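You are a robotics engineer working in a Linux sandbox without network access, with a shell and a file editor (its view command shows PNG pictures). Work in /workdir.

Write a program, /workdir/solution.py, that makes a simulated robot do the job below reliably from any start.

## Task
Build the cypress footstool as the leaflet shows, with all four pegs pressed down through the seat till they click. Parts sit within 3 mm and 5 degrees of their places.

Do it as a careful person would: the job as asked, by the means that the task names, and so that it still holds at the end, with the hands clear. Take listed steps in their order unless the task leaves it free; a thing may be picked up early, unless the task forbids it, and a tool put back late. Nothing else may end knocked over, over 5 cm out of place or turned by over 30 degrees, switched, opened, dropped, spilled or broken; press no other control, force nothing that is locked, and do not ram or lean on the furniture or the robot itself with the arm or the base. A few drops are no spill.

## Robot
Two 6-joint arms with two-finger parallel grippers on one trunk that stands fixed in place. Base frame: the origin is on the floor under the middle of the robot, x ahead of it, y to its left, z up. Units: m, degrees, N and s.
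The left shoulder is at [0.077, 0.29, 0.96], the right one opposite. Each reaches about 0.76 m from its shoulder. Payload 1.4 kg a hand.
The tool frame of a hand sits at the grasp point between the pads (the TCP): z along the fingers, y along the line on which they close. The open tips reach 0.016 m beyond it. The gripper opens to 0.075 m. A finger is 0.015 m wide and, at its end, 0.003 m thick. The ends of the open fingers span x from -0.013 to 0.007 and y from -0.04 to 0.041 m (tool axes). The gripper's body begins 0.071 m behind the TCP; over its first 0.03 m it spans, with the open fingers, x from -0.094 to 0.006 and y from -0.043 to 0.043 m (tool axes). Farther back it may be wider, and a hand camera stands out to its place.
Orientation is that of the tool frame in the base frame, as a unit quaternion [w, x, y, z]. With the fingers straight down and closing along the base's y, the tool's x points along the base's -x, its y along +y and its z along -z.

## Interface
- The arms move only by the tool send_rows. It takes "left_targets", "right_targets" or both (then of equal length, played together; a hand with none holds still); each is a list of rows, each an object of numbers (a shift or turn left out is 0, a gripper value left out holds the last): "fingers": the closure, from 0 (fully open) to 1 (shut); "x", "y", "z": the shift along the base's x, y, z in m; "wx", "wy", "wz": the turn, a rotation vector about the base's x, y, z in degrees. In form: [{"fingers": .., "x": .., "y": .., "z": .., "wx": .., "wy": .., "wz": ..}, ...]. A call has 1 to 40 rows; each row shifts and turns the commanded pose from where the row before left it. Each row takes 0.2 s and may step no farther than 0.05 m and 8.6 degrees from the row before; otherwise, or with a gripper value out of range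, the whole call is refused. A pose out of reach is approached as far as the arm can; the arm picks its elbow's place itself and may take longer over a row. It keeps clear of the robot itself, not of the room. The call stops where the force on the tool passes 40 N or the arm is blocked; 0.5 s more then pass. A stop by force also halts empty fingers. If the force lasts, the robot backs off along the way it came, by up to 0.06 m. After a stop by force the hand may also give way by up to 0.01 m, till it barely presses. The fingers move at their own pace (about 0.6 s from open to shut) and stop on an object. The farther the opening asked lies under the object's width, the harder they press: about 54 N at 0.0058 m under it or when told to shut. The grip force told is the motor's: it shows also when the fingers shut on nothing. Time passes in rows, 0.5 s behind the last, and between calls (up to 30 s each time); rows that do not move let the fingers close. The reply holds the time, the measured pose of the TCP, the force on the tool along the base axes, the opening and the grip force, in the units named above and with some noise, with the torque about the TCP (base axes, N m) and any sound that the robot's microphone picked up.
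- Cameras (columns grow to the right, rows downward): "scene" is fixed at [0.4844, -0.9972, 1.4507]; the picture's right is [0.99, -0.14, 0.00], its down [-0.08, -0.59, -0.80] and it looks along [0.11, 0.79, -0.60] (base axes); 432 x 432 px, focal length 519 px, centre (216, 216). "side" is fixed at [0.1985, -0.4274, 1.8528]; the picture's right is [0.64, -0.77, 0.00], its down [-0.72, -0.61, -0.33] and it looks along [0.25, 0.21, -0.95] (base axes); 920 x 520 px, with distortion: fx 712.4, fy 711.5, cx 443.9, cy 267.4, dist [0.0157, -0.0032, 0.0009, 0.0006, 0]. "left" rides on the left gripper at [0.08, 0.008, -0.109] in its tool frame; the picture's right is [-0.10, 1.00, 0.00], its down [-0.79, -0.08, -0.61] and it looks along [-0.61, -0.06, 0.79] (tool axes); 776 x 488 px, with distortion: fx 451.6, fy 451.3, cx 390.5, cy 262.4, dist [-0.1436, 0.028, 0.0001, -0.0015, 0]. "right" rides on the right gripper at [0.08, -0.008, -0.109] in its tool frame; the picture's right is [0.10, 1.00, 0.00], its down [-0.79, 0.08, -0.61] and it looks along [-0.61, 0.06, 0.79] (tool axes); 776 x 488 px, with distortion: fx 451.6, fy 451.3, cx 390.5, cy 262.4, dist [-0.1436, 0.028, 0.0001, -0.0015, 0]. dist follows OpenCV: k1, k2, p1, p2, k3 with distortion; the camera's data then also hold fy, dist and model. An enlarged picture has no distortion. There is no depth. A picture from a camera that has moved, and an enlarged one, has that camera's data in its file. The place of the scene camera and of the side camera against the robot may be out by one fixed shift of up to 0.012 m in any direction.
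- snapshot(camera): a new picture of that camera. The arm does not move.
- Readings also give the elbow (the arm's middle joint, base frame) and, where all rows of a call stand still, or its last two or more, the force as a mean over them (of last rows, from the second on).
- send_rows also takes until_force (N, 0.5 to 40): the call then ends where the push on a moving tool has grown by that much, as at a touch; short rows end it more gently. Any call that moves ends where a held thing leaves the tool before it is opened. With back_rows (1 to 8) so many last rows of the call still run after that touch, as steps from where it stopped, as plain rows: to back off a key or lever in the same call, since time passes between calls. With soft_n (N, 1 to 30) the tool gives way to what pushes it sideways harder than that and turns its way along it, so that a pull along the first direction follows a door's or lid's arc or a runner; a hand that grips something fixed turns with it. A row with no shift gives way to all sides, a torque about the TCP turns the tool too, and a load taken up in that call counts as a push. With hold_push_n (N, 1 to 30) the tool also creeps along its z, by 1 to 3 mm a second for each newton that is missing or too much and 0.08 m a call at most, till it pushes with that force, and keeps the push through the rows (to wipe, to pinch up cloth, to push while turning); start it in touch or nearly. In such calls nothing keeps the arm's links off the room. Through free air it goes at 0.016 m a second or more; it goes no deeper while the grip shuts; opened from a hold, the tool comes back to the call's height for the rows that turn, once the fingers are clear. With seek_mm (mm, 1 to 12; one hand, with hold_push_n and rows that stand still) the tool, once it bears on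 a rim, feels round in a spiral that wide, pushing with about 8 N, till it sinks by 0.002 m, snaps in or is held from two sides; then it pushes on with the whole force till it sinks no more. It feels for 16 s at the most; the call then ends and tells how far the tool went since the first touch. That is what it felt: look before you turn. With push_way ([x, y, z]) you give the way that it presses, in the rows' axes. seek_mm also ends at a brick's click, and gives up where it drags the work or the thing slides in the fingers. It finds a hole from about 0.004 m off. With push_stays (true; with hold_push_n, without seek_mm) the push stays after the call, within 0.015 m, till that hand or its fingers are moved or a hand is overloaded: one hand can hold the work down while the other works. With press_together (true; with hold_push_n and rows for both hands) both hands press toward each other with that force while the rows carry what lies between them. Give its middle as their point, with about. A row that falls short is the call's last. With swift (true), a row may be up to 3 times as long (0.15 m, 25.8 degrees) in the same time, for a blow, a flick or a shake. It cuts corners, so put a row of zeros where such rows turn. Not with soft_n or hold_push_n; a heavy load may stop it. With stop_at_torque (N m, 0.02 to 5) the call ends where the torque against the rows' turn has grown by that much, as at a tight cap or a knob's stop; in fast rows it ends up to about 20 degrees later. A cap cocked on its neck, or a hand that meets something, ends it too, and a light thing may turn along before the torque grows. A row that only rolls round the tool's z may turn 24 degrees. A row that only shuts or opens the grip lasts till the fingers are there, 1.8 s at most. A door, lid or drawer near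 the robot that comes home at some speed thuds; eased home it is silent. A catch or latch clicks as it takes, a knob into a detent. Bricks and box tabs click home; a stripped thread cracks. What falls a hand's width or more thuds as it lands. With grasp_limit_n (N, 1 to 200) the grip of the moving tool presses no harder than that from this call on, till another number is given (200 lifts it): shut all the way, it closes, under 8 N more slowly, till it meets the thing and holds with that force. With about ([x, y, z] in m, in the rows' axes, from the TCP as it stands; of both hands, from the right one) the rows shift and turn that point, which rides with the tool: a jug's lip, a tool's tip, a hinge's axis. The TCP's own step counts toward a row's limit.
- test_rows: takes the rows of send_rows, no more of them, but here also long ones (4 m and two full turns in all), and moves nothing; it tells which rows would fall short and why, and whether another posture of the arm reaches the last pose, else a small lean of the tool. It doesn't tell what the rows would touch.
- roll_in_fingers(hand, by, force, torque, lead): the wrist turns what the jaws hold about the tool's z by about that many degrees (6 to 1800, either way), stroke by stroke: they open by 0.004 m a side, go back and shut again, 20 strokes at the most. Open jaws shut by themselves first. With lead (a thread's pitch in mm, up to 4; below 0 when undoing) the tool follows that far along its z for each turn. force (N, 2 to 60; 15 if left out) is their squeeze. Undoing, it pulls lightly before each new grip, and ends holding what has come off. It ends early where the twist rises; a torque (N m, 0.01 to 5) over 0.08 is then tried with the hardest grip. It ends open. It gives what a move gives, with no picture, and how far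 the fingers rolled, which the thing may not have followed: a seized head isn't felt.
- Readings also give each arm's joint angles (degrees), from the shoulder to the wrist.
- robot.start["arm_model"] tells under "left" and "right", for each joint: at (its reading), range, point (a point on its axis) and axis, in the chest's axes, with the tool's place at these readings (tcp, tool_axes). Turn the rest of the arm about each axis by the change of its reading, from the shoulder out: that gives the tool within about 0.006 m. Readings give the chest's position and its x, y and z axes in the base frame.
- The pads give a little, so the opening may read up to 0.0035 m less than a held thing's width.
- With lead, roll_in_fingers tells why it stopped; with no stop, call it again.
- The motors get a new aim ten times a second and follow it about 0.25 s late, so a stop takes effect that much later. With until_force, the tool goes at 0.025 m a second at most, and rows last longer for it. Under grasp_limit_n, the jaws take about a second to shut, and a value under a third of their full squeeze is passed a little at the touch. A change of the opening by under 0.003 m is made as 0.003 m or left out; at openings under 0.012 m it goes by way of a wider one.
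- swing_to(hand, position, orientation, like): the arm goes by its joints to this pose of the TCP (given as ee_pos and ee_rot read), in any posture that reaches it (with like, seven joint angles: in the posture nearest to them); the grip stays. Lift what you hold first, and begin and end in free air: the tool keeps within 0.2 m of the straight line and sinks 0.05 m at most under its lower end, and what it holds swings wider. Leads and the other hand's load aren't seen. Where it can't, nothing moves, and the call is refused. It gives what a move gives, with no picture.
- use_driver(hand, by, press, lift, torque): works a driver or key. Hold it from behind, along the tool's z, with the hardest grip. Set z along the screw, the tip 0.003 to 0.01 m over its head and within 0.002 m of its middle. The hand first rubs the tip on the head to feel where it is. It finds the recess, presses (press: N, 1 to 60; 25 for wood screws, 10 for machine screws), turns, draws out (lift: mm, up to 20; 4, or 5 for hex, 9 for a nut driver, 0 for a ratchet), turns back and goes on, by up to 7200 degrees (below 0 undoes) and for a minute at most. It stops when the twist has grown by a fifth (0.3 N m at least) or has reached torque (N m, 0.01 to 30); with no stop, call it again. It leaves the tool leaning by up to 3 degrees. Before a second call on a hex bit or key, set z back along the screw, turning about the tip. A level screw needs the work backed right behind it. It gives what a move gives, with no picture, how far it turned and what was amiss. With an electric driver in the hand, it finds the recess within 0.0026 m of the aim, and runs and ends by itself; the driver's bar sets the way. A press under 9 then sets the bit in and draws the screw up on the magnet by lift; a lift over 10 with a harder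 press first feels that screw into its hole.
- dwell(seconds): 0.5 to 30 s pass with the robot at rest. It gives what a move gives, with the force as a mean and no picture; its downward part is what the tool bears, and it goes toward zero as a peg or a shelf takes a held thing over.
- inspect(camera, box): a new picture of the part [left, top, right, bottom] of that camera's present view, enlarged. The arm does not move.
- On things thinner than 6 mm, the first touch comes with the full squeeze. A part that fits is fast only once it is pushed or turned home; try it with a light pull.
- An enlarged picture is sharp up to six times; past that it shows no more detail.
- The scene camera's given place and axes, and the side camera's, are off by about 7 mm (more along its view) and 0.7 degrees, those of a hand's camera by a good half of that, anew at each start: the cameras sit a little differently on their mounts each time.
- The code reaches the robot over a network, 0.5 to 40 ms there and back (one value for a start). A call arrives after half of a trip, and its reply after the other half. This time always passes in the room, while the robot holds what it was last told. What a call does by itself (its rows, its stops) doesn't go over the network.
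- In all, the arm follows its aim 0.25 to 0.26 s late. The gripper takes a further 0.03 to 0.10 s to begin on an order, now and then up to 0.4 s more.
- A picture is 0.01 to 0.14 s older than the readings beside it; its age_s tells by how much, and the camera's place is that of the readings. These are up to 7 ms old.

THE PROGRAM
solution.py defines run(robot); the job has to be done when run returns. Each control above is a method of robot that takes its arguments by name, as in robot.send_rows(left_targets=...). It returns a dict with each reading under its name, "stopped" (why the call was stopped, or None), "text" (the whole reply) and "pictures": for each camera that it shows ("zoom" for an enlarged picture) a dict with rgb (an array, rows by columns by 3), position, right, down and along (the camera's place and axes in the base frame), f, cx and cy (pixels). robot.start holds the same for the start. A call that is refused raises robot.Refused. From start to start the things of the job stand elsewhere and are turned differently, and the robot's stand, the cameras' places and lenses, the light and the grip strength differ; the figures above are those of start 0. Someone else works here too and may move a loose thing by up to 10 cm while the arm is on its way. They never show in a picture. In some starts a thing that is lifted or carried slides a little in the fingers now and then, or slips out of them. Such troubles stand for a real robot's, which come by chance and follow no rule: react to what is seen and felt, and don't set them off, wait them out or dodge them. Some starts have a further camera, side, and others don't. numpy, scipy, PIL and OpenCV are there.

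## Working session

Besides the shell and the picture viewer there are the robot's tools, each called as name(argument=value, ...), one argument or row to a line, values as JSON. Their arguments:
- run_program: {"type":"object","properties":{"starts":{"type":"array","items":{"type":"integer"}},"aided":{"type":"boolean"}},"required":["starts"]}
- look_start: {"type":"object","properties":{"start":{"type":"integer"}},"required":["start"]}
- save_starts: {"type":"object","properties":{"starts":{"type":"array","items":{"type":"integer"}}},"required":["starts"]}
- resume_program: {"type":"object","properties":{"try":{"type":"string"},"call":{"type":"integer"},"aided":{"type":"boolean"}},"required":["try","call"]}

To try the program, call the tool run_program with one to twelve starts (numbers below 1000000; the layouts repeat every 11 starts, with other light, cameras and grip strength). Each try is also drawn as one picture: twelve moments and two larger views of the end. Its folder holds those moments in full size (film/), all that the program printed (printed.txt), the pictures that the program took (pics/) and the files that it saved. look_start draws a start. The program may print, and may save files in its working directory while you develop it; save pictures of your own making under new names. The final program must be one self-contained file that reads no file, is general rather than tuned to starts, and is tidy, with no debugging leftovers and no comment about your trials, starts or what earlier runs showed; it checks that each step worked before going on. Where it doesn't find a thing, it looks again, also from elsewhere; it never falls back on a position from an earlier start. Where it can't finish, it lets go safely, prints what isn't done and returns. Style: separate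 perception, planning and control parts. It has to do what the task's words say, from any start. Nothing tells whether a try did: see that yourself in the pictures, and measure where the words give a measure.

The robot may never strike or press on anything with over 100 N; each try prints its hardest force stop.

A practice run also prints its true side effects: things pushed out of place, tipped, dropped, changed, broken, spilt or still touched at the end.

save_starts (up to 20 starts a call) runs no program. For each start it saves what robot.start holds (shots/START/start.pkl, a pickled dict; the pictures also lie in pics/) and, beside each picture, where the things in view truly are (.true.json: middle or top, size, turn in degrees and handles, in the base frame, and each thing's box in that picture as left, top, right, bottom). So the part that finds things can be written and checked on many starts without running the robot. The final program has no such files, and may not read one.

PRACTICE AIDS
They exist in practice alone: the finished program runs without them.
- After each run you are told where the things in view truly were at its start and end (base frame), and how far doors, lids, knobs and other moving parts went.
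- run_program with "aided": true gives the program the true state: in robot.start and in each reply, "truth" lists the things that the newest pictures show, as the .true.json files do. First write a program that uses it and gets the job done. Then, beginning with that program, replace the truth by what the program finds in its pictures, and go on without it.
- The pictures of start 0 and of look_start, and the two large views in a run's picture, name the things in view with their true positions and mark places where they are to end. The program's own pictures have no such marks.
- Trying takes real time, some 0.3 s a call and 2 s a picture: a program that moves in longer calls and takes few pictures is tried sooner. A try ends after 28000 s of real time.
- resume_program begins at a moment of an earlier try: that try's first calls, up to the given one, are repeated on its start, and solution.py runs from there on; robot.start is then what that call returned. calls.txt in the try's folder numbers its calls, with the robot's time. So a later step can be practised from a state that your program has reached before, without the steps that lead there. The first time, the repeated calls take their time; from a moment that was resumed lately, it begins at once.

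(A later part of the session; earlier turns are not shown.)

run_program(
  starts=[105,106,107,108,109,110,111,112,113,115,125,116],
)

```text
start 105: the program ran to its end; ended at 617 s after 451 calls; force stops 0; side effects: none; picture: runs/030_start105/film.png
truly, at the start (base frame, m): footstool leg middle [0.576, 0.153, 0.806], turned -79.0 degrees; footstool leg middle [0.576, -0.06, 0.806], turned -80.0 degrees; footstool rail middle [0.491, -0.221, 0.762], turned -167.0 degrees; footstool seat middle [0.619, 0.396, 0.751], turned 137.0 degrees; cherry peg middle [0.437, 0.272, 0.746], turned 163.0 degrees; cherry peg middle [0.356, 0.081, 0.746], turned 122.0 degrees; cherry peg middle [0.435, 0.494, 0.746], turned 144.0 degrees; cherry peg middle [0.421, 0.375, 0.746], turned -106.0 degrees
truly, at the end (base frame, m): footstool leg middle [0.476, 0.053, 0.806], turned -90.0 degrees; footstool leg middle [0.478, -0.117, 0.806], turned -90.0 degrees; footstool rail middle [0.477, -0.032, 0.845], turned -90.0 degrees; footstool seat middle [0.477, -0.032, 0.879], turned 90.0 degrees; cherry peg middle [0.522, 0.053, 0.871], turned 76.0 degrees; cherry peg middle [0.524, -0.117, 0.871], turned -98.0 degrees; cherry peg middle [0.432, -0.117, 0.871], turned 29.0 degrees; cherry peg middle [0.43, 0.053, 0.871], turned -75.0 degrees
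Looking again: the peg slipped out of the fingers.
Looking again: the peg slipped out of the fingers.
Looking again: the peg slipped out of the fingers.
The stool is built, and all four pegs have clicked home.
calls 451 clock 617.1

start 106: the program ran to its end; ended at 579 s after 413 calls; force stops 0; side effects: none; picture: runs/030_start106/film.png
truly, at the start (base frame, m): footstool leg middle [0.54, 0.049, 0.806], turned -119.0 degrees; footstool leg middle [0.469, -0.248, 0.806], turned -91.0 degrees; footstool rail middle [0.505, -0.387, 0.762], turned -17.0 degrees; footstool seat middle [0.613, 0.226, 0.751], turned -178.0 degrees; cherry peg middle [0.315, 0.247, 0.746], turned -144.0 degrees; cherry peg middle [0.386, 0.105, 0.746], turned -38.0 degrees; cherry peg middle [0.509, -0.079, 0.746], turned 160.0 degrees; cherry peg middle [0.393, -0.02, 0.746], turned 146.0 degrees
truly, at the end (base frame, m): footstool leg middle [0.439, -0.094, 0.806], turned -74.0 degrees; footstool leg middle [0.484, -0.257, 0.806], turned -74.0 degrees; footstool rail middle [0.461, -0.176, 0.845], turned 106.0 degrees; footstool seat middle [0.461, -0.176, 0.879], turned 106.0 degrees; cherry peg middle [0.483, -0.081, 0.871], turned 89.0 degrees; cherry peg middle [0.44, -0.27, 0.871], turned -116.0 degrees; cherry peg middle [0.529, -0.245, 0.871], turned 31.0 degrees; cherry peg middle [0.394, -0.106, 0.871], turned -111.0 degrees
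Looking again: the peg slipped out of the fingers.
The stool is built, and all four pegs have clicked home.
calls 413 clock 578.6

start 107: the program ran to its end; ended at 529 s after 391 calls; force stops 0; side effects: none; picture: runs/030_start107/film.png
truly, at the start (base frame, m): footstool leg middle [0.522, 0.123, 0.806], turned -91.0 degrees; footstool leg middle [0.496, -0.175, 0.806], turned -105.0 degrees; footstool rail middle [0.574, 0.019, 0.762], turned -168.0 degrees; footstool seat middle [0.663, 0.288, 0.751], turned -157.0 degrees; cherry peg middle [0.476, 0.226, 0.746], turned -14.0 degrees; cherry peg middle [0.318, 0.235, 0.746], turned -35.0 degrees; cherry peg middle [0.401, 0.047, 0.746], turned -136.0 degrees; cherry peg middle [0.35, 0.159, 0.746], turned -145.0 degrees
truly, at the end (base frame, m): footstool leg middle [0.424, -0.092, 0.806], turned -91.0 degrees; footstool leg middle [0.422, -0.262, 0.806], turned -90.0 degrees; footstool rail middle [0.423, -0.177, 0.845], turned -91.0 degrees; footstool seat middle [0.423, -0.177, 0.879], turned 89.0 degrees; cherry peg middle [0.47, -0.093, 0.871], turned 126.0 degrees; cherry peg middle [0.376, -0.262, 0.871], turned -168.0 degrees; cherry peg middle [0.378, -0.092, 0.871], turned -165.0 degrees; cherry peg middle [0.468, -0.263, 0.871], turned -101.0 degrees
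Looking again: the peg was not between the fingers.
The stool is built, and all four pegs have clicked home.
calls 391 clock 529.4

start 108: the program ran to its end; ended at 545 s after 394 calls; force stops 0; side effects: none; picture: runs/030_start108/film.png
truly, at the start (base frame, m): footstool leg middle [0.536, 0.069, 0.806], turned -85.0 degrees; footstool leg middle [0.39, -0.169, 0.806], turned -70.0 degrees; footstool rail middle [0.562, -0.226, 0.762], turned -68.0 degrees; footstool seat middle [0.662, 0.283, 0.751], turned -37.0 degrees; cherry peg middle [0.323, 0.106, 0.746], turned -146.0 degrees; cherry peg middle [0.425, 0.284, 0.746], turned -6.0 degrees; cherry peg middle [0.404, 0.034, 0.746], turned -62.0 degrees; cherry peg middle [0.392, -0.056, 0.746], turned -132.0 degrees
truly, at the end (base frame, m): footstool leg middle [0.392, -0.101, 0.806], turned -75.0 degrees; footstool leg middle [0.437, -0.264, 0.806], turned -75.0 degrees; footstool rail middle [0.414, -0.183, 0.845], turned 105.0 degrees; footstool seat middle [0.414, -0.183, 0.879], turned -75.0 degrees; cherry peg middle [0.437, -0.089, 0.871], turned 122.0 degrees; cherry peg middle [0.348, -0.113, 0.871], turned 61.0 degrees; cherry peg middle [0.481, -0.253, 0.871], turned -99.0 degrees; cherry peg middle [0.392, -0.276, 0.871], turned -132.0 degrees
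The stool is built, and all four pegs have clicked home.
calls 394 clock 544.9

start 109: the program ran to its end; ended at 723 s after 520 calls; force stops 0; side effects: none; picture: runs/030_start109/film.png
truly, at the start (base frame, m): footstool leg middle [0.521, 0.057, 0.806], turned -98.0 degrees; footstool leg middle [0.422, -0.211, 0.806], turned -88.0 degrees; footstool rail middle [0.588, -0.306, 0.762], turned 120.0 degrees; footstool seat middle [0.606, 0.213, 0.751], turned 170.0 degrees; cherry peg middle [0.388, 0.178, 0.746], turned 103.0 degrees; cherry peg middle [0.403, 0.287, 0.746], turned -136.0 degrees; cherry peg middle [0.312, 0.377, 0.746], turned 170.0 degrees; cherry peg middle [0.406, 0.007, 0.746], turned 15.0 degrees
truly, at the end (base frame, m): footstool leg middle [0.395, -0.119, 0.806], turned -75.0 degrees; footstool leg middle [0.441, -0.283, 0.806], turned -75.0 degrees; footstool rail middle [0.418, -0.201, 0.845], turned -75.0 degrees; footstool seat middle [0.417, -0.201, 0.879], turned 106.0 degrees; cherry peg middle [0.396, -0.295, 0.871], turned -121.0 degrees; cherry peg middle [0.439, -0.107, 0.871], turned 60.0 degrees; cherry peg middle [0.351, -0.131, 0.871], turned 150.0 degrees; cherry peg middle [0.485, -0.27, 0.871], turned -92.0 degrees
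Looking again: the leg is not where it was expected.
Looking again: the rail slipped out of the fingers.
Looking again: the peg slipped out of the fingers.
Looking again: the peg slipped out of the fingers.
The stool is built, and all four pegs have clicked home.
calls 520 clock 722.8

start 110: the program ran to its end; ended at 766 s after 499 calls; force stops 0; side effects: none; picture: runs/030_start110/film.png
truly, at the start (base frame, m): footstool leg middle [0.507, -0.158, 0.806], turned -99.0 degrees; footstool leg middle [0.439, -0.446, 0.806], turned -51.0 degrees; footstool rail middle [0.505, -0.261, 0.762], turned -29.0 degrees; footstool seat middle [0.512, 0.029, 0.751], turned 97.0 degrees; cherry peg middle [0.489, 0.239, 0.746], turned -110.0 degrees; cherry peg middle [0.348, -0.292, 0.746], turned 176.0 degrees; cherry peg middle [0.38, 0.189, 0.746], turned -16.0 degrees; cherry peg middle [0.313, -0.385, 0.746], turned -15.0 degrees
truly, at the end (base frame, m): footstool leg middle [0.516, -0.302, 0.807], turned -123.0 degrees; footstool leg middle [0.427, -0.45, 0.807], turned -121.0 degrees; footstool rail middle [0.468, -0.381, 0.852], turned 59.0 degrees; footstool seat middle [0.466, -0.386, 0.886], turned 59.0 degrees; cherry peg middle [0.383, -0.434, 0.871], turned -105.0 degrees; cherry peg middle [0.326, -0.388, 0.746], turned 173.0 degrees; cherry peg middle [0.462, -0.481, 0.871], turned 169.0 degrees; cherry peg middle [0.471, -0.287, 0.871], turned 177.0 degrees
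Looking again: the peg was not between the fingers.
Looking again: the stool is not where it was expected.
Looking again: the stool is not to be seen.
Looking again: the stool is not to be seen.
Looking again: the stool is not to be seen.
Giving up: the stool is not to be seen.
Not done: 1 of the 4 pegs.
calls 499 clock 766.1

start 111: the program ran to its end; ended at 539 s after 395 calls; force stops 0; side effects: none; picture: runs/030_start111/film.png
truly, at the start (base frame, m): footstool leg middle [0.556, 0.004, 0.806], turned -65.0 degrees; footstool leg middle [0.406, -0.234, 0.806], turned -65.0 degrees; footstool rail middle [0.429, -0.13, 0.762], turned -15.0 degrees; footstool seat middle [0.592, 0.202, 0.751], turned -142.0 degrees; cherry peg middle [0.315, 0.118, 0.746], turned -3.0 degrees; cherry peg middle [0.403, -0.021, 0.746], turned -53.0 degrees; cherry peg middle [0.343, -0.011, 0.746], turned 114.0 degrees; cherry peg middle [0.411, 0.031, 0.746], turned 50.0 degrees
truly, at the end (base frame, m): footstool leg middle [0.545, -0.274, 0.806], turned -15.0 degrees; footstool leg middle [0.381, -0.229, 0.806], turned -15.0 degrees; footstool rail middle [0.464, -0.252, 0.845], turned -15.0 degrees; footstool seat middle [0.463, -0.251, 0.879], turned -15.0 degrees; cherry peg middle [0.533, -0.318, 0.871], turned -121.0 degrees; cherry peg middle [0.558, -0.23, 0.871], turned 119.0 degrees; cherry peg middle [0.393, -0.185, 0.871], turned 82.0 degrees; cherry peg middle [0.369, -0.273, 0.871], turned 129.0 degrees
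Looking again: the peg slipped out of the fingers.
The stool is built, and all four pegs have clicked home.
calls 395 clock 538.7

start 112: the program ran to its end; ended at 576 s after 410 calls; force stops 0; side effects: none; picture: runs/030_start112/film.png
truly, at the start (base frame, m): footstool leg middle [0.593, 0.04, 0.806], turned -109.0 degrees; footstool leg middle [0.504, -0.146, 0.806], turned -62.0 degrees; footstool rail middle [0.586, -0.267, 0.762], turned -155.0 degrees; footstool seat middle [0.556, 0.342, 0.751], turned -45.0 degrees; cherry peg middle [0.538, 0.145, 0.746], turned 24.0 degrees; cherry peg middle [0.394, -0.002, 0.746], turned -38.0 degrees; cherry peg middle [0.453, -0.008, 0.746], turned -53.0 degrees; cherry peg middle [0.396, -0.159, 0.746], turned -46.0 degrees
truly, at the end (base frame, m): footstool leg middle [0.439, 0.09, 0.806], turned -90.0 degrees; footstool leg middle [0.438, -0.08, 0.806], turned -90.0 degrees; footstool rail middle [0.439, 0.005, 0.845], turned -90.0 degrees; footstool seat middle [0.438, 0.005, 0.879], turned -90.0 degrees; cherry peg middle [0.485, 0.09, 0.871], turned 72.0 degrees; cherry peg middle [0.484, -0.08, 0.871], turned -103.0 degrees; cherry peg middle [0.392, -0.08, 0.871], turned 135.0 degrees; cherry peg middle [0.392, 0.09, 0.871], turned 166.0 degrees
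Looking again: the seat is not where it was expected.
The stool is built, and all four pegs have clicked home.
calls 410 clock 575.8

start 113: the program ran to its end; ended at 588 s after 421 calls; force stops 0; side effects: none; picture: runs/030_start113/film.png
truly, at the start (base frame, m): footstool leg middle [0.561, -0.024, 0.806], turned -87.0 degrees; footstool leg middle [0.398, -0.339, 0.806], turned -77.0 degrees; footstool rail middle [0.583, -0.178, 0.762], turned -25.0 degrees; footstool seat middle [0.493, 0.227, 0.751], turned 109.0 degrees; cherry peg middle [0.464, 0.042, 0.746], turned -87.0 degrees; cherry peg middle [0.387, 0.012, 0.746], turned -161.0 degrees; cherry peg middle [0.36, -0.098, 0.746], turned -13.0 degrees; cherry peg middle [0.327, 0.204, 0.746], turned -13.0 degrees
truly, at the end (base frame, m): footstool leg middle [0.44, -0.431, 0.806], turned -90.0 degrees; footstool leg middle [0.441, -0.261, 0.806], turned -90.0 degrees; footstool rail middle [0.44, -0.346, 0.845], turned -90.0 degrees; footstool seat middle [0.441, -0.346, 0.879], turned 90.0 degrees; cherry peg middle [0.486, -0.431, 0.871], turned -135.0 degrees; cherry peg middle [0.395, -0.261, 0.871], turned -106.0 degrees; cherry peg middle [0.394, -0.431, 0.871], turned -158.0 degrees; cherry peg middle [0.487, -0.261, 0.871], turned 14.0 degrees
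Looking again: the peg was not between the fingers.
The stool is built, and all four pegs have clicked home.
calls 421 clock 587.7

start 115: the program ran to its end; ended at 520 s after 362 calls; force stops 0; side effects: none; picture: runs/030_start115/film.png
truly, at the start (base frame, m): footstool leg middle [0.559, 0.034, 0.806], turned -86.0 degrees; footstool leg middle [0.402, -0.251, 0.806], turned -67.0 degrees; footstool rail middle [0.606, -0.113, 0.762], turned 143.0 degrees; footstool seat middle [0.564, 0.271, 0.751], turned 81.0 degrees; cherry peg middle [0.471, 0.086, 0.746], turned -57.0 degrees; cherry peg middle [0.357, 0.032, 0.746], turned 174.0 degrees; cherry peg middle [0.382, 0.084, 0.746], turned -62.0 degrees; cherry peg middle [0.413, 0.304, 0.746], turned 171.0 degrees
truly, at the end (base frame, m): footstool leg middle [0.404, -0.108, 0.806], turned -61.0 degrees; footstool leg middle [0.486, -0.256, 0.806], turned -61.0 degrees; footstool rail middle [0.445, -0.182, 0.845], turned 119.0 degrees; footstool seat middle [0.445, -0.182, 0.879], turned -61.0 degrees; cherry peg middle [0.446, -0.279, 0.871], turned -104.0 degrees; cherry peg middle [0.363, -0.13, 0.871], turned 130.0 degrees; cherry peg middle [0.526, -0.234, 0.871], turned -110.0 degrees; cherry peg middle [0.444, -0.085, 0.871], turned 28.0 degrees
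Looking again: the seat is not where it was expected.
Looking again: the peg slipped out of the fingers.
The stool is built, and all four pegs have clicked home.
calls 362 clock 519.5

start 125: the program ran to its end; ended at 690 s after 489 calls; force stops 0; side effects: none; picture: runs/030_start125/film.png
truly, at the start (base frame, m): footstool leg middle [0.609, -0.03, 0.806], turned -61.0 degrees; footstool leg middle [0.461, -0.398, 0.806], turned -93.0 degrees; footstool rail middle [0.486, -0.144, 0.762], turned -160.0 degrees; footstool seat middle [0.693, 0.19, 0.751], turned -112.0 degrees; cherry peg middle [0.478, 0.222, 0.746], turned 13.0 degrees; cherry peg middle [0.524, 0.11, 0.746], turned 15.0 degrees; cherry peg middle [0.477, -0.048, 0.746], turned -76.0 degrees; cherry peg middle [0.655, -0.192, 0.746], turned 56.0 degrees
truly, at the end (base frame, m): footstool leg middle [0.48, -0.458, 0.806], turned -90.0 degrees; footstool leg middle [0.479, -0.288, 0.806], turned -90.0 degrees; footstool rail middle [0.479, -0.373, 0.845], turned -89.0 degrees; footstool seat middle [0.479, -0.374, 0.879], turned 90.0 degrees; cherry peg middle [0.525, -0.288, 0.871], turned 103.0 degrees; cherry peg middle [0.526, -0.458, 0.871], turned -149.0 degrees; cherry peg middle [0.433, -0.289, 0.871], turned 106.0 degrees; cherry peg middle [0.434, -0.459, 0.871], turned -147.0 degrees
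Looking again: the rail is not where it was expected.
Looking again: the seat slipped out of the fingers.
The stool is built, and all four pegs have clicked home.
calls 489 clock 690.2

start 116: the program ran to its end; ended at 693 s after 509 calls; force stops 0; side effects: none; picture: runs/030_start116/film.png
truly, at the start (base frame, m): footstool leg middle [0.576, 0.153, 0.806], turned -79.0 degrees; footstool leg middle [0.576, -0.06, 0.806], turned -80.0 degrees; footstool rail middle [0.491, -0.221, 0.762], turned -167.0 degrees; footstool seat middle [0.619, 0.396, 0.751], turned 137.0 degrees; cherry peg middle [0.437, 0.272, 0.746], turned 163.0 degrees; cherry peg middle [0.356, 0.081, 0.746], turned 122.0 degrees; cherry peg middle [0.435, 0.494, 0.746], turned 144.0 degrees; cherry peg middle [0.421, 0.375, 0.746], turned -106.0 degrees
truly, at the end (base frame, m): footstool leg middle [0.504, 0.093, 0.806], turned -89.0 degrees; footstool leg middle [0.507, -0.077, 0.806], turned -89.0 degrees; footstool rail middle [0.505, 0.008, 0.845], turned -89.0 degrees; footstool seat middle [0.505, 0.008, 0.879], turned 91.0 degrees; cherry peg middle [0.461, -0.078, 0.871], turned -43.0 degrees; cherry peg middle [0.553, -0.076, 0.871], turned -9.0 degrees; cherry peg middle [0.55, 0.094, 0.871], turned -48.0 degrees; cherry peg middle [0.458, 0.092, 0.871], turned 107.0 degrees
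Looking again: the peg slipped out of the fingers.
Looking again: the peg was not between the fingers.
Looking again: the peg slipped out of the fingers.
The stool is built, and all four pegs have clicked home.
calls 509 clock 692.8
```

```bash
cd /workdir; grep -n "TROUBLE\|== step" runs/030_start110/log.txt | cut -c1-160 | tail -22
```

```text
62:== step at call 55 92s 23:16:33
92:== step at call 87 131s 23:18:06
120:== step at call 114 167s 23:19:32
148:== step at call 141 194s 23:20:41
184:== step at call 176 241s 23:22:07
201:== step at call 189 261s 23:22:43
221:!! TROUBLE at 206 the peg was not between the fingers < transfer take grasp
222:== step at call 206 283s 23:23:19
269:== step at call 240 337s 23:24:50
304:== step at call 274 383s 23:26:14
323:== step at call 289 404s 23:26:52
344:== step at call 309 437s 23:28:09
370:== step at call 330 468s 23:29:08
403:== step at call 362 508s 23:30:31
422:== step at call 377 532s 23:31:19
446:!! TROUBLE at 399 the stool is not where it was expected < shove look
447:== step at call 399 564s 23:32:40
505:!! TROUBLE at 441 the stool is not to be seen < recover
506:== step at call 441 651s 23:35:13
565:!! TROUBLE at 484 the stool is not to be seen < recover
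566:== step at call 484 734s 23:37:30
586:!! TROUBLE at 497 the stool is not to be seen < recover
```

View /workdir/runs/030_start110/film.png

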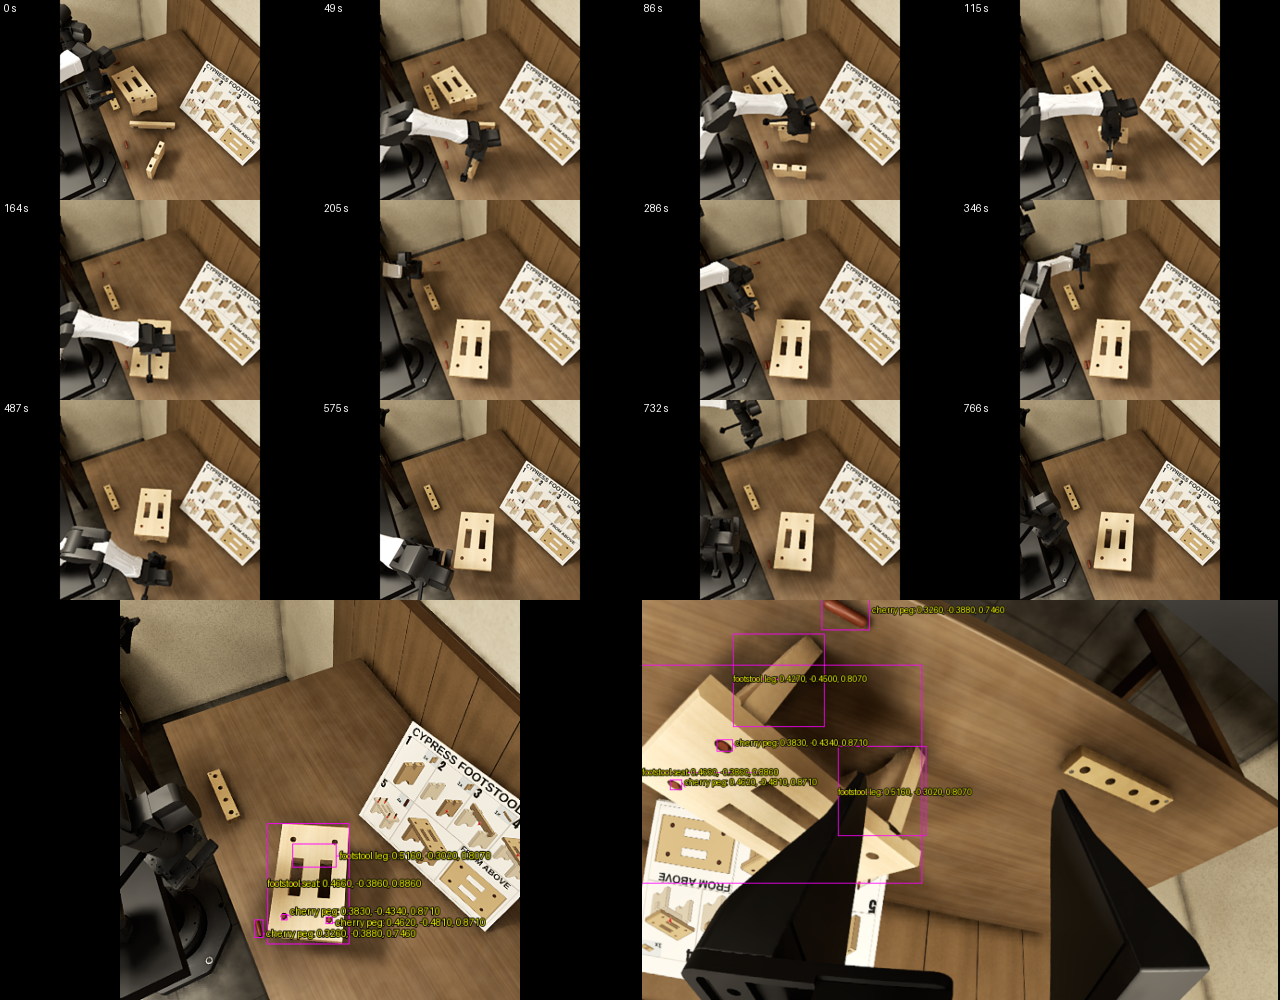

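```bash
cd /workdir; sed -n '1,8p;184,222p;323,446p' runs/030_start110/log.txt | cut -c1-190
```

```text
== step at call 0 0s 23:10:30
withdraw left 
withdraw right 
survey 
park left   
   1 2s l n8 cmd[-31.8 222.7 -18.3] 28.4d got[-32.0 222.1 -18.1] F[0 1 0] w74.9 g0    
park right   
   2 4s r n6 cmd[-56.0 -128.5 -18.1] 28.4d got[-55.8 -129.3 -17.3] F[1 1 1] w74.9 g0    
== step at call 176 241s 23:22:07
= site [439.3 -399.6 740.1] y60.4 t0.0 built 4 leg[-0.1 -0.0 -0.1] y-0.3 t0.0 leg[-0.1 -0.5 -0.1] y-0.5 t0.0 rail[-0.3 0.2 0.5] y-0.9 t0.5 seat[0.2 0.7 -0.0] y-0.0 t0.0 {0: 24.1}  
park left    
press   stool [439.3 -399.6 740.1] y60.4 t0.0 
   177 246s r n15 cmd[38.7 15.9 -6.3] 79.4d got[38.5 15.5 -5.4] F[-1 -0 -0] w0.0 g38    
 look 178 r 0.3s S 0.99/62 tool r[1.4 1.0 0.9] 0.7 s[3 4 4]
   179 248s r n2 cmd[-1.2 0.1 -20.0] 1.0d got[-1.4 0.2 -19.2] F[1 1 -0] w0.0 g38 {'until_force': 20.0}   
 look 180 r 0.3s S 0.92/112 tool r[0.2 0.2 -0.4] 0.1 s[2 2 2]
   181 249s r n1 cmd[0.1 -0.2 -2.3] 0.3d got[0.1 0.0 -2.3] F[1 -2 2] w0.0 g38    
   182 250s r n4 cmd[-1.2 0.5 -3.1] 0.6d got[-0.2 -0.3 -1.6] F[-0 -1 3] w0.0 g38    
   183 252s r n4 cmd[-0.9 0.4 -3.8] 0.4d got[-0.5 0.1 -4.7] F[-1 0 3] w0.0 g38    
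   184 253s r n5 cmd[0.1 0.0 -4.4] 0.1d got[0.3 0.0 -3.1] F[2 -0 7] w0.0 g37    
   185 255s r n5 cmd[-1.0 0.4 -5.4] 0.4d got[0.4 -0.2 -2.1] F[1 -1 12] w0.0 g38    
   186 256s r n5 cmd[-1.4 0.6 -5.2] 0.6d got[-0.1 1.5 -5.0] F[-1 -1 10] w0.0 g37   heard: snap ['heard']
   187 258s r n5 cmd[0.2 -0.0 -4.2] 0.2d got[0.4 -0.4 -1.2] F[-0 -0 15] w0.0 g38    
   188 260s r n6 cmd[4.2 -1.7 8.4] 1.8d got[0.1 -0.3 1.5] F[1 -1 6] w0.0 g37    
   189 261s r n3 cmd[-0.1 -0.5 31.2] 0.3d got[0.2 -0.5 28.1] F[1 0 0] w0.0 g38    
== step at call 189 261s 23:22:43
= site [439.3 -399.6 740.0] y60.5 t0.0 built 4  {0} 
park left    
   190 264s l n12 cmd[-18.3 157.2 -4.5] 76.9d got[-19.1 155.9 -4.7] F[-1 -0 -1] w74.9 g0    
 look 192 il 0.6s B 0.99/125 P 1.00/14 P 1.00/15 P 1.00/14 S 0.96/109 tool l[1.8 -3.8 -0.3] 0.9 s[4 3 3]
take right peg [347.5 -286.4 746.0] y82.5 t90.0  
   193 268s r n12 cmd[-94.8 236.4 -95.7] 15.7d got[-95.7 235.9 -95.5] F[-0 1 1] w31.9 g0    
 look 194 r 0.3s P 1.00/39 d[-0.3 -0.1 0.0] 0.1 tool r[0.2 0.5 1.9] 0.4 s[4 3 3]
   195 271s r n9 cmd[-8.1 30.2 -53.4] 29.3d got[-8.6 29.5 -53.0] F[0 0 1] w31.9 g0    
 look 196 r 0.4s  tool r[1.2 1.1 -0.2] 0.6 s[4 3 2]
   197 272s r n1 cmd[-0.4 0.2 0.9] 0.6d got[-0.1 0.5 0.5] F[-0 0 -0] w31.9 g0    
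   198 274s r n3 cmd[8.4 -33.4 -28.1] 0.2d got[9.3 -32.7 -28.2] F[0 -1 1] w31.9 g0 {'until_force': 20.0}   
 look 199 r 0.4s  tool r[0.3 1.7 -0.1] 0.3 s[4 3 2]
   200 276s r n1 cmd[-0.6 -1.9 -2.7] 0.3d got[-1.1 -2.4 -1.6] F[-0 0 1] w31.9 g0    
   201 276s r n1 cmd[0.3 0.3 -0.6] 0.1d got[-0.3 0.0 -0.8] F[-0 -0 0] w31.9 g0    
   202 277s r n1 cmd[0.5 0.4 -0.2] 0.3d got[1.4 1.2 -0.7] F[0 -0 1] w31.9 g0    
   203 279s r n8 cmd[-0.0 -0.0 -8.0] 0.0d got[0.1 -1.8 -0.7] F[-0 1 1] w31.9 g0 {'until_force': 8} STOP in row 6 (right hand): touch  ['stopped in row 6 (right hand)']
   204 281s r n1 cmd[0.0 0.0 0.0] 0.0d got[0.4 1.5 -0.3] F[-0 -0 3] w0.0 g9 {'grasp_limit_n': 6}   
   205 282s r n1 cmd[0.0 0.0 0.0] 0.0d got[0.0 0.0 0.0] F[-1 -1 2] w0.0 g9 {'grasp_limit_n': 200}   
   206 283s r n4 cmd[-8.9 33.4 33.2] 0.1d got[-10.4 32.4 32.0] F[-0 -1 -1] w0.0 g9    
!! TROUBLE at 206 the peg was not between the fingers < transfer take grasp
== step at call 206 283s 23:23:19
== step at call 289 404s 23:26:52
= site [439.4 -399.1 740.0] y60.4 t0.0 built 4  {0, 1} 
park left    
   290 409s l n10 cmd[-0.1 -0.5 62.4] 61.5d got[-1.0 -0.4 62.5] F[0 -1 0] w74.9 g0    
 look 292 il 0.6s B 0.98/122 P 0.75/13 S 0.96/394 P 0.70/14 tool l[-0.5 0.8 0.1] 0.4 s[2 2 3]
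shove  
   293 414s r n20 cmd[74.4 32.4 -5.4] 121.1d got[74.0 31.2 -4.1] F[-1 0 0] w54.7 g0    
 look 295 rl 0.5s S 0.89/967 d[-0.7 -0.3 0.0] 0.1 tool l[-0.8 0.5 0.6] 0.1 s[1 1 1] r[0.2 -2.2 -0.0] 0.2 s[3 4 4]
   296 416s r n1 cmd[-0.5 3.1 -3.3] 0.1d got[-0.9 3.2 -4.2] F[1 -2 -0] w54.7 g0    
   297 418s r n3 cmd[8.2 14.0 -34.0] 0.3d got[8.5 14.5 -32.6] F[0 -0 1] w54.7 g0 {'until_force': 20.0}   
 look 298 r 0.3s S 0.91/190 d[0.7 0.6 -0.0] 0.1 tool r[-0.1 -0.8 0.2] 0.2 s[2 3 3]
   299 419s r n1 cmd[0.5 0.5 -6.6] 0.5d got[0.3 0.6 -6.7] F[1 -0 1] w54.7 g0    
   300 422s r n1 cmd[0.0 0.0 0.0] 0.0d got[0.5 -0.3 -1.2] F[0 0 -1] w36.0 g6 {'grasp_limit_n': 6}   
   301 422s r n1 cmd[0.0 0.0 0.0] 0.0d got[0.0 -0.1 0.0] F[0 -0 -1] w35.8 g53 {'grasp_limit_n': 200}   
   302 431s r n40 cmd[97.0 171.2 2.1] 0.7d got[87.3 162.8 6.3] F[-3 -4 4] w35.8 g53 {'until_force': 20.0}   
   303 433s r n8 cmd[2.2 4.0 0.2] 0.1d got[6.2 9.0 -1.0] F[-0 0 5] w35.8 g54 {'until_force': 20.0}   
   304 435s r n5 cmd[-0.0 -0.0 -5.0] 0.0d got[-0.9 -1.3 -0.2] F[-1 -1 2] w35.8 g53 {'until_force': 8} STOP in row 5 (right hand): touch  ['stopped in row 5 (right hand)']
let_go right  
   305 436s r n1 cmd[0.0 0.0 0.0] 0.0d got[0.2 0.5 -0.2] F[-1 0 0] w54.7 g0    
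   306 437s r n3 cmd[-7.2 -12.9 40.5] 0.0d got[-5.7 -12.4 38.7] F[2 1 0] w54.7 g0    
 look 309 rlc 0.7s S 0.76/1126 d[-6.1 -14.4 0.0] 0.1 tool r[-0.0 -0.6 -0.6] 0.4 s[3 4 5]
== step at call 309 437s 23:28:09
= site [522.2 -246.5 740.0] y59.8 t0.0 built 4  {0, 1} 
park left    
   310 440s l n4 cmd[3.2 -1.2 -60.2] 13.5d got[3.3 -0.6 -61.0] F[1 -0 0] w74.9 g0    
 look 312 il 0.4s B 0.92/151 S 0.94/246 tool l[0.9 -0.5 -0.2] 0.3 s[2 2 2]
take right peg [311.0 -379.8 746.0] y-110.9 t90.0  
   313 445s r n19 cmd[-214.7 -135.2 -141.5] 70.7d got[-215.0 -135.0 -139.6] F[-0 -1 1] w57.8 g0    
 look 314 r 0.2s P 1.00/39 d[0.4 -0.1 0.0] 0.6 tool r[1.1 0.3 -0.6] 0.5 s[4 3 3]
   315 446s r n1 cmd[-0.8 -1.4 -1.5] 1.5d got[-1.3 -1.4 -2.5] F[-0 -0 0] w57.8 g0    
   316 448s r n2 cmd[0.4 -0.0 -27.9] 0.4d got[0.4 0.4 -26.8] F[-0 -0 2] w57.8 g0 {'until_force': 20.0}   
 look 317 r 0.2s P 0.95/40 d[-0.4 0.0 -0.0] 0.9 tool r[0.7 -0.0 0.4] 0.2 s[3 2 2]
   318 449s r n1 cmd[-1.0 -0.3 -4.6] 1.2d got[-1.9 -0.3 -5.5] F[-0 -0 0] w57.8 g0    
   319 449s r n1 cmd[0.6 -0.0 0.6] 0.3d got[0.4 -0.2 -0.1] F[0 -1 2] w57.8 g0    
   320 451s r n8 cmd[-0.0 0.0 -8.0] 0.0d got[-0.1 0.1 -0.2] F[1 0 3] w57.8 g0 {'until_force': 8} STOP in row 5 (right hand): touch  ['stopped in row 5 (right hand)']
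   321 453s r n1 cmd[0.0 0.0 0.0] 0.0d got[0.9 -0.2 0.1] F[-0 -1 3] w40.3 g7 {'grasp_limit_n': 6}   
   322 455s r n1 cmd[0.0 0.0 0.0] 0.0d got[0.0 0.1 0.2] F[1 1 1] w39.6 g50 {'grasp_limit_n': 200}   
   323 456s r n2 cmd[0.1 -0.0 24.9] 0.0d got[0.0 -0.7 23.7] F[1 0 -1] w39.6 g50    
put_down right  
   324 461s r n22 cmd[143.2 -70.0 -1.2] 40.2d got[143.1 -69.6 -1.2] F[-1 0 0] w39.6 g50    
 look 325 r 0.4s P* 1.00/29 d[1.2 -4.2 -3.2] 1.0 tool r[-1.3 -1.2 1.9] 0.6 s[4 4 4]
   326 463s r n2 cmd[-0.3 4.0 -17.0] 1.1d got[-0.4 3.8 -16.2] F[2 -1 0] w39.6 g50 {'until_force': 20.0}   
   327 466s r n15 cmd[-0.1 0.0 -14.5] 0.0d got[0.5 0.3 -5.7] F[1 -1 2] w39.6 g50 {'until_force': 8} STOP in row 12 (right hand): touch  ['stopped in row 12 (right hand)']
let_go right  
   328 467s r n1 cmd[0.0 0.0 0.0] 0.0d got[2.3 0.6 0.2] F[1 -1 3] w58.3 g0    
   329 468s r n3 cmd[-0.5 -0.0 34.0] 0.0d got[-2.7 0.8 31.4] F[1 -0 -1] w58.6 g0    
 look 330 r 0.2s P 1.00/39 d[-2.0 3.2 0.0] 0.6 tool r[0.3 2.0 0.2] 0.3 s[3 3 3]
== step at call 330 468s 23:29:08
= site [522.4 -247.3 740.0] y59.8 t0.0 built 4  {0, 1} 
park left    
   331 469s l n3 cmd[-0.0 1.2 2.4] 9.3d got[0.6 2.3 2.4] F[-0 -0 0] w74.9 g0    
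 look 333 il 0.4s B 0.96/118 P 1.00/6 S 0.95/309 P 1.00/14 tool l[0.8 0.1 -0.2] 0.2 s[2 2 2]
take right peg [453.4 -445.0 746.0] y52.0 t90.0  
   334 474s r n16 cmd[-15.6 -17.8 53.4] 91.9d got[-16.1 -19.2 53.4] F[1 -1 -0] w32.4 g0    
 look 335 r 0.3s P 0.98/39 tool r[-1.3 -1.9 -0.5] 0.4 s[4 4 4]
   336 476s r n6 cmd[-22.4 -14.1 -49.5] 29.7d got[-23.2 -13.9 -49.0] F[-0 -0 -0] w32.4 g0    
 look 337 r 0.4s  tool r[-1.3 0.2 -1.4] 0.4 s[4 4 4]
   338 477s r n1 cmd[1.3 -1.4 -1.0] 0.2d got[2.1 -1.3 -0.6] F[0 -0 0] w32.4 g0    
   339 480s r n3 cmd[25.8 21.7 -29.0] 0.3d got[26.9 21.3 -28.0] F[-0 1 1] w32.4 g0 {'until_force': 20.0}   
   340 480s r n1 cmd[-1.0 0.2 -0.9] 0.4d got[-1.6 0.1 -1.7] F[0 -0 -0] w32.4 g0    
 look 341 r 0.4s  tool r[-0.6 -1.6 1.5] 0.3 s[3 3 3]
   342 482s r n1 cmd[0.5 1.9 -4.2] 0.3d got[0.5 1.1 -3.3] F[-1 -0 0] w32.4 g0    
   343 482s r n1 cmd[0.0 0.5 -0.6] 0.2d got[-0.2 1.1 -1.0] F[0 -1 -1] w32.4 g0    
   344 484s r n8 cmd[-0.0 0.0 -8.0] 0.0d got[0.1 0.1 -0.2] F[-1 -1 2] w32.4 g0 {'until_force': 8} STOP in row 5 (right hand): touch  ['stopped in row 5 (right hand)']
   345 487s r n1 cmd[0.0 0.0 0.0] 0.0d got[0.7 0.3 -0.1] F[-0 -1 2] w11.0 g8 {'grasp_limit_n': 6}   
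   346 488s r n1 cmd[0.0 0.0 0.0] 0.0d got[-0.9 -0.7 0.0] F[0 2 0] w10.3 g54 {'grasp_limit_n': 200}   
   347 489s r n2 cmd[0.1 -0.0 24.9] 0.0d got[-0.6 1.1 23.9] F[-1 0 -2] w10.3 g54    
fit_in right   
   348 498s r n40 cmd[118.9 296.7 187.5] 117.6d got[120.0 296.0 187.9] F[1 1 0] w10.3 g54    
   349 500s r n4 cmd[-38.6 21.8 -18.6] 4.4d got[-39.1 21.4 -19.7] F[1 2 -0] w10.3 g54    
 look 351 rc 0.8s P* 0.95/19 d[0.9 -0.4 -1.0] 0.6 S 0.93/396 d[-0.6 -0.1 0.0] 0.1 tool r[0.9 -0.3 -0.8] 0.3 s[2 4 5]
   352 502s r n2 cmd[-2.1 -1.5 -15.9] 0.7d got[-1.6 -1.4 -14.0] F[-0 0 -0] w10.3 g54 {'until_force': 20.0}   
 look 354 rc 0.8s P* 0.79/24 d[-0.1 -0.1 0.6] 0.2 S 0.92/360 tool
   355 503s r n1 cmd[-0.2 -0.1 -3.6] 0.1d got[-0.5 -0.2 -4.6] F[0 -0 1] w10.3 g54    
   356 505s r n5 cmd[-0.0 -0.0 -9.0] 0.0d got[-0.4 0.4 -9.3] F[-3 -1 0] w10.3 g54 {'until_force': 8}   
   357 506s r n4 cmd[-0.0 -0.0 -3.7] 0.0d got[-0.2 -0.2 -2.3] F[0 -0 0] w10.3 g54 {'until_force': 8}   
let_go right  
   358 507s r n1 cmd[0.0 0.0 0.0] 0.0d got[0.5 0.4 -1.0] F[-1 -2 1] w32.4 g0    
   359 508s r n4 cmd[-24.1 24.7 33.1] 0.1d got[-23.5 23.9 31.6] F[-0 -2 -0] w32.4 g0    
 look 362 ric 0.8s P 0.97/51 d[-0.2 -0.3 -1.2] 2.3 S 0.90/608 tool r[0.5 -0.2 -0.4] 0.1 s[2 3 4]
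== step at call 362 508s 23:30:31
= site [522.0 -247.3 740.0] y59.7 t0.0 built 4 {3: 23.6} {0, 1} 
park left    
press   stool [522.0 -247.3 740.0] y59.7 t0.0 
   363 514s r n17 cmd[33.1 -33.9 -4.7] 94.8d got[32.4 -34.1 -2.5] F[-3 -1 -1] w0.0 g38    
 look 364 r 0.4s S 0.98/102 d[-0.3 0.1 -0.0] 0.1 tool r[0.2 -1.0 -0.1] 0.7 s[3 4 5]
   365 516s r n4 cmd[0.9 0.3 -20.2] 0.7d got[1.0 0.5 -20.4] F[2 1 0] w0.0 g38 {'until_force': 20.0}   
 look 366 r 0.3s S 0.96/110 tool r[-0.3 0.2 -0.9] 0.1 s[2 2 2]
   367 517s r n1 cmd[0.2 -0.5 -0.9] 0.4d got[-0.4 -0.4 -1.2] F[0 -0 1] w0.0 g38    
   368 518s r n4 cmd[-1.7 -0.7 -2.9] 0.7d got[0.0 0.0 -1.7] F[0 0 2] w0.0 g38    
   369 520s r n5 cmd[-1.3 -0.5 -3.9] 0.5d got[-0.1 0.4 -3.3] F[1 1 3] w0.0 g38    
   370 521s r n5 cmd[-0.5 -0.2 -4.0] 0.2d got[0.3 -0.5 -3.2] F[2 0 4] w0.0 g37    
   371 523s r n5 cmd[-0.8 -0.3 -4.4] 0.3d got[0.9 0.4 -2.0] F[1 1 8] w0.0 g38    
   372 524s r n5 cmd[-1.8 -0.7 -4.9] 0.7d got[-0.2 0.5 -2.0] F[1 0 12] w0.0 g38    
   373 526s r n5 cmd[-1.9 -0.7 -4.9] 0.7d got[-0.7 0.1 -2.8] F[-1 -0 10] w0.0 g38    
   374 527s r n4 cmd[0.2 0.1 -2.3] 0.1d got[0.3 0.1 -2.9] F[-0 0 10] w0.0 g38   heard: snap ['heard']
   375 528s r n4 cmd[-0.1 -0.0 -2.9] 0.0d got[0.3 0.1 -0.8] F[0 -0 15] w0.0 g38    
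   376 530s r n7 cmd[7.7 3.0 11.4] 2.8d got[0.4 0.5 2.2] F[2 0 4] w0.0 g38    
   377 532s r n5 cmd[-0.5 -1.8 31.6] 0.7d got[-1.4 -2.5 29.6] F[3 1 1] w0.0 g38    
== step at call 377 532s 23:31:19
= site [521.7 -247.2 740.0] y59.7 t0.0 built 4  {0, 1, 3} 
park left    
   378 536s l n3 cmd[-1.6 -1.3 -0.2] 4.9d got[-1.2 -1.5 -0.4] F[-0 0 -0] w74.9 g0    
 look 380 il 0.5s B 0.94/121 S 0.94/274 P 1.00/14 tool l[-0.2 0.7 -0.4] 0.2 s[1 2 2]
shove  
   381 540s r n9 cmd[-13.6 -115.6 -6.1] 4.1d got[-13.7 -116.5 -7.4] F[2 -0 0] w55.2 g0    
 look 383 rl 0.6s S 0.90/860 tool r[0.2 -1.6 -0.3] 0.3 s[3 4 4]
   384 541s r n1 cmd[-0.4 2.1 -2.5] 0.5d got[-0.6 1.3 -2.2] F[1 -0 0] w55.2 g0    
   385 544s r n3 cmd[8.2 14.7 -35.3] 0.2d got[8.3 16.4 -34.8] F[3 -0 -1] w55.2 g0 {'until_force': 20.0}   
   386 544s r n1 cmd[-0.0 -1.2 -0.4] 0.3d got[0.8 -1.8 0.2] F[-0 1 -0] w55.2 g0    
 look 387 r 0.3s S 0.88/180 tool
   388 545s r n1 cmd[-0.6 -0.2 -6.0] 0.6d got[-1.8 0.3 -5.8] F[-0 0 -0] w55.2 g0    
   389 546s r n1 cmd[0.7 -0.3 -0.1] 0.1d got[0.9 -0.4 -0.2] F[-1 -1 0] w55.2 g0    
   390 549s r n1 cmd[0.0 0.0 0.0] 0.0d got[0.3 -0.7 -0.3] F[-1 0 0] w36.0 g6 {'grasp_limit_n': 6}   
   391 550s r n1 cmd[0.0 0.0 0.0] 0.0d got[0.0 0.0 0.0] F[-1 1 -1] w35.8 g54 {'grasp_limit_n': 200}   
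   392 558s r n40 cmd[-60.8 -145.3 1.6] 0.5d got[-55.0 -135.4 5.6] F[3 3 4] w35.8 g53 {'until_force': 20.0}   
   393 560s r n6 cmd[1.9 5.1 0.0] 0.0d got[-1.8 1.1 -0.1] F[-1 1 -0] w35.8 g53 {'until_force': 20.0}   
   394 562s r n5 cmd[-0.0 0.0 -5.0] 0.0d got[0.6 1.1 0.0] F[1 -0 2] w35.8 g53 {'until_force': 8} STOP in row 4 (right hand): touch  ['stopped in row 4 (right hand)']
let_go right  
   395 563s r n1 cmd[0.0 0.0 0.0] 0.0d got[-0.1 -0.2 0.0] F[-0 0 1] w54.7 g0    
   396 564s r n3 cmd[-9.0 -15.6 39.1] 0.0d got[-9.9 -16.3 37.2] F[0 -0 -1] w54.7 g0    
 look 399 rli 2.9s S 0.30/1217 d[-5.2 -10.0 0.0] 0.0 tool r[0.3 0.3 -0.7] 0.2 s[3 4 4]
 look 399 ril 2.5s S 0.32/1245 d[-5.2 -10.0 0.0] 0.0 tool r[0.3 0.3 -0.7] 0.2 s[3 4 4]
!! TROUBLE at 399 the stool is not where it was expected < shove look
```

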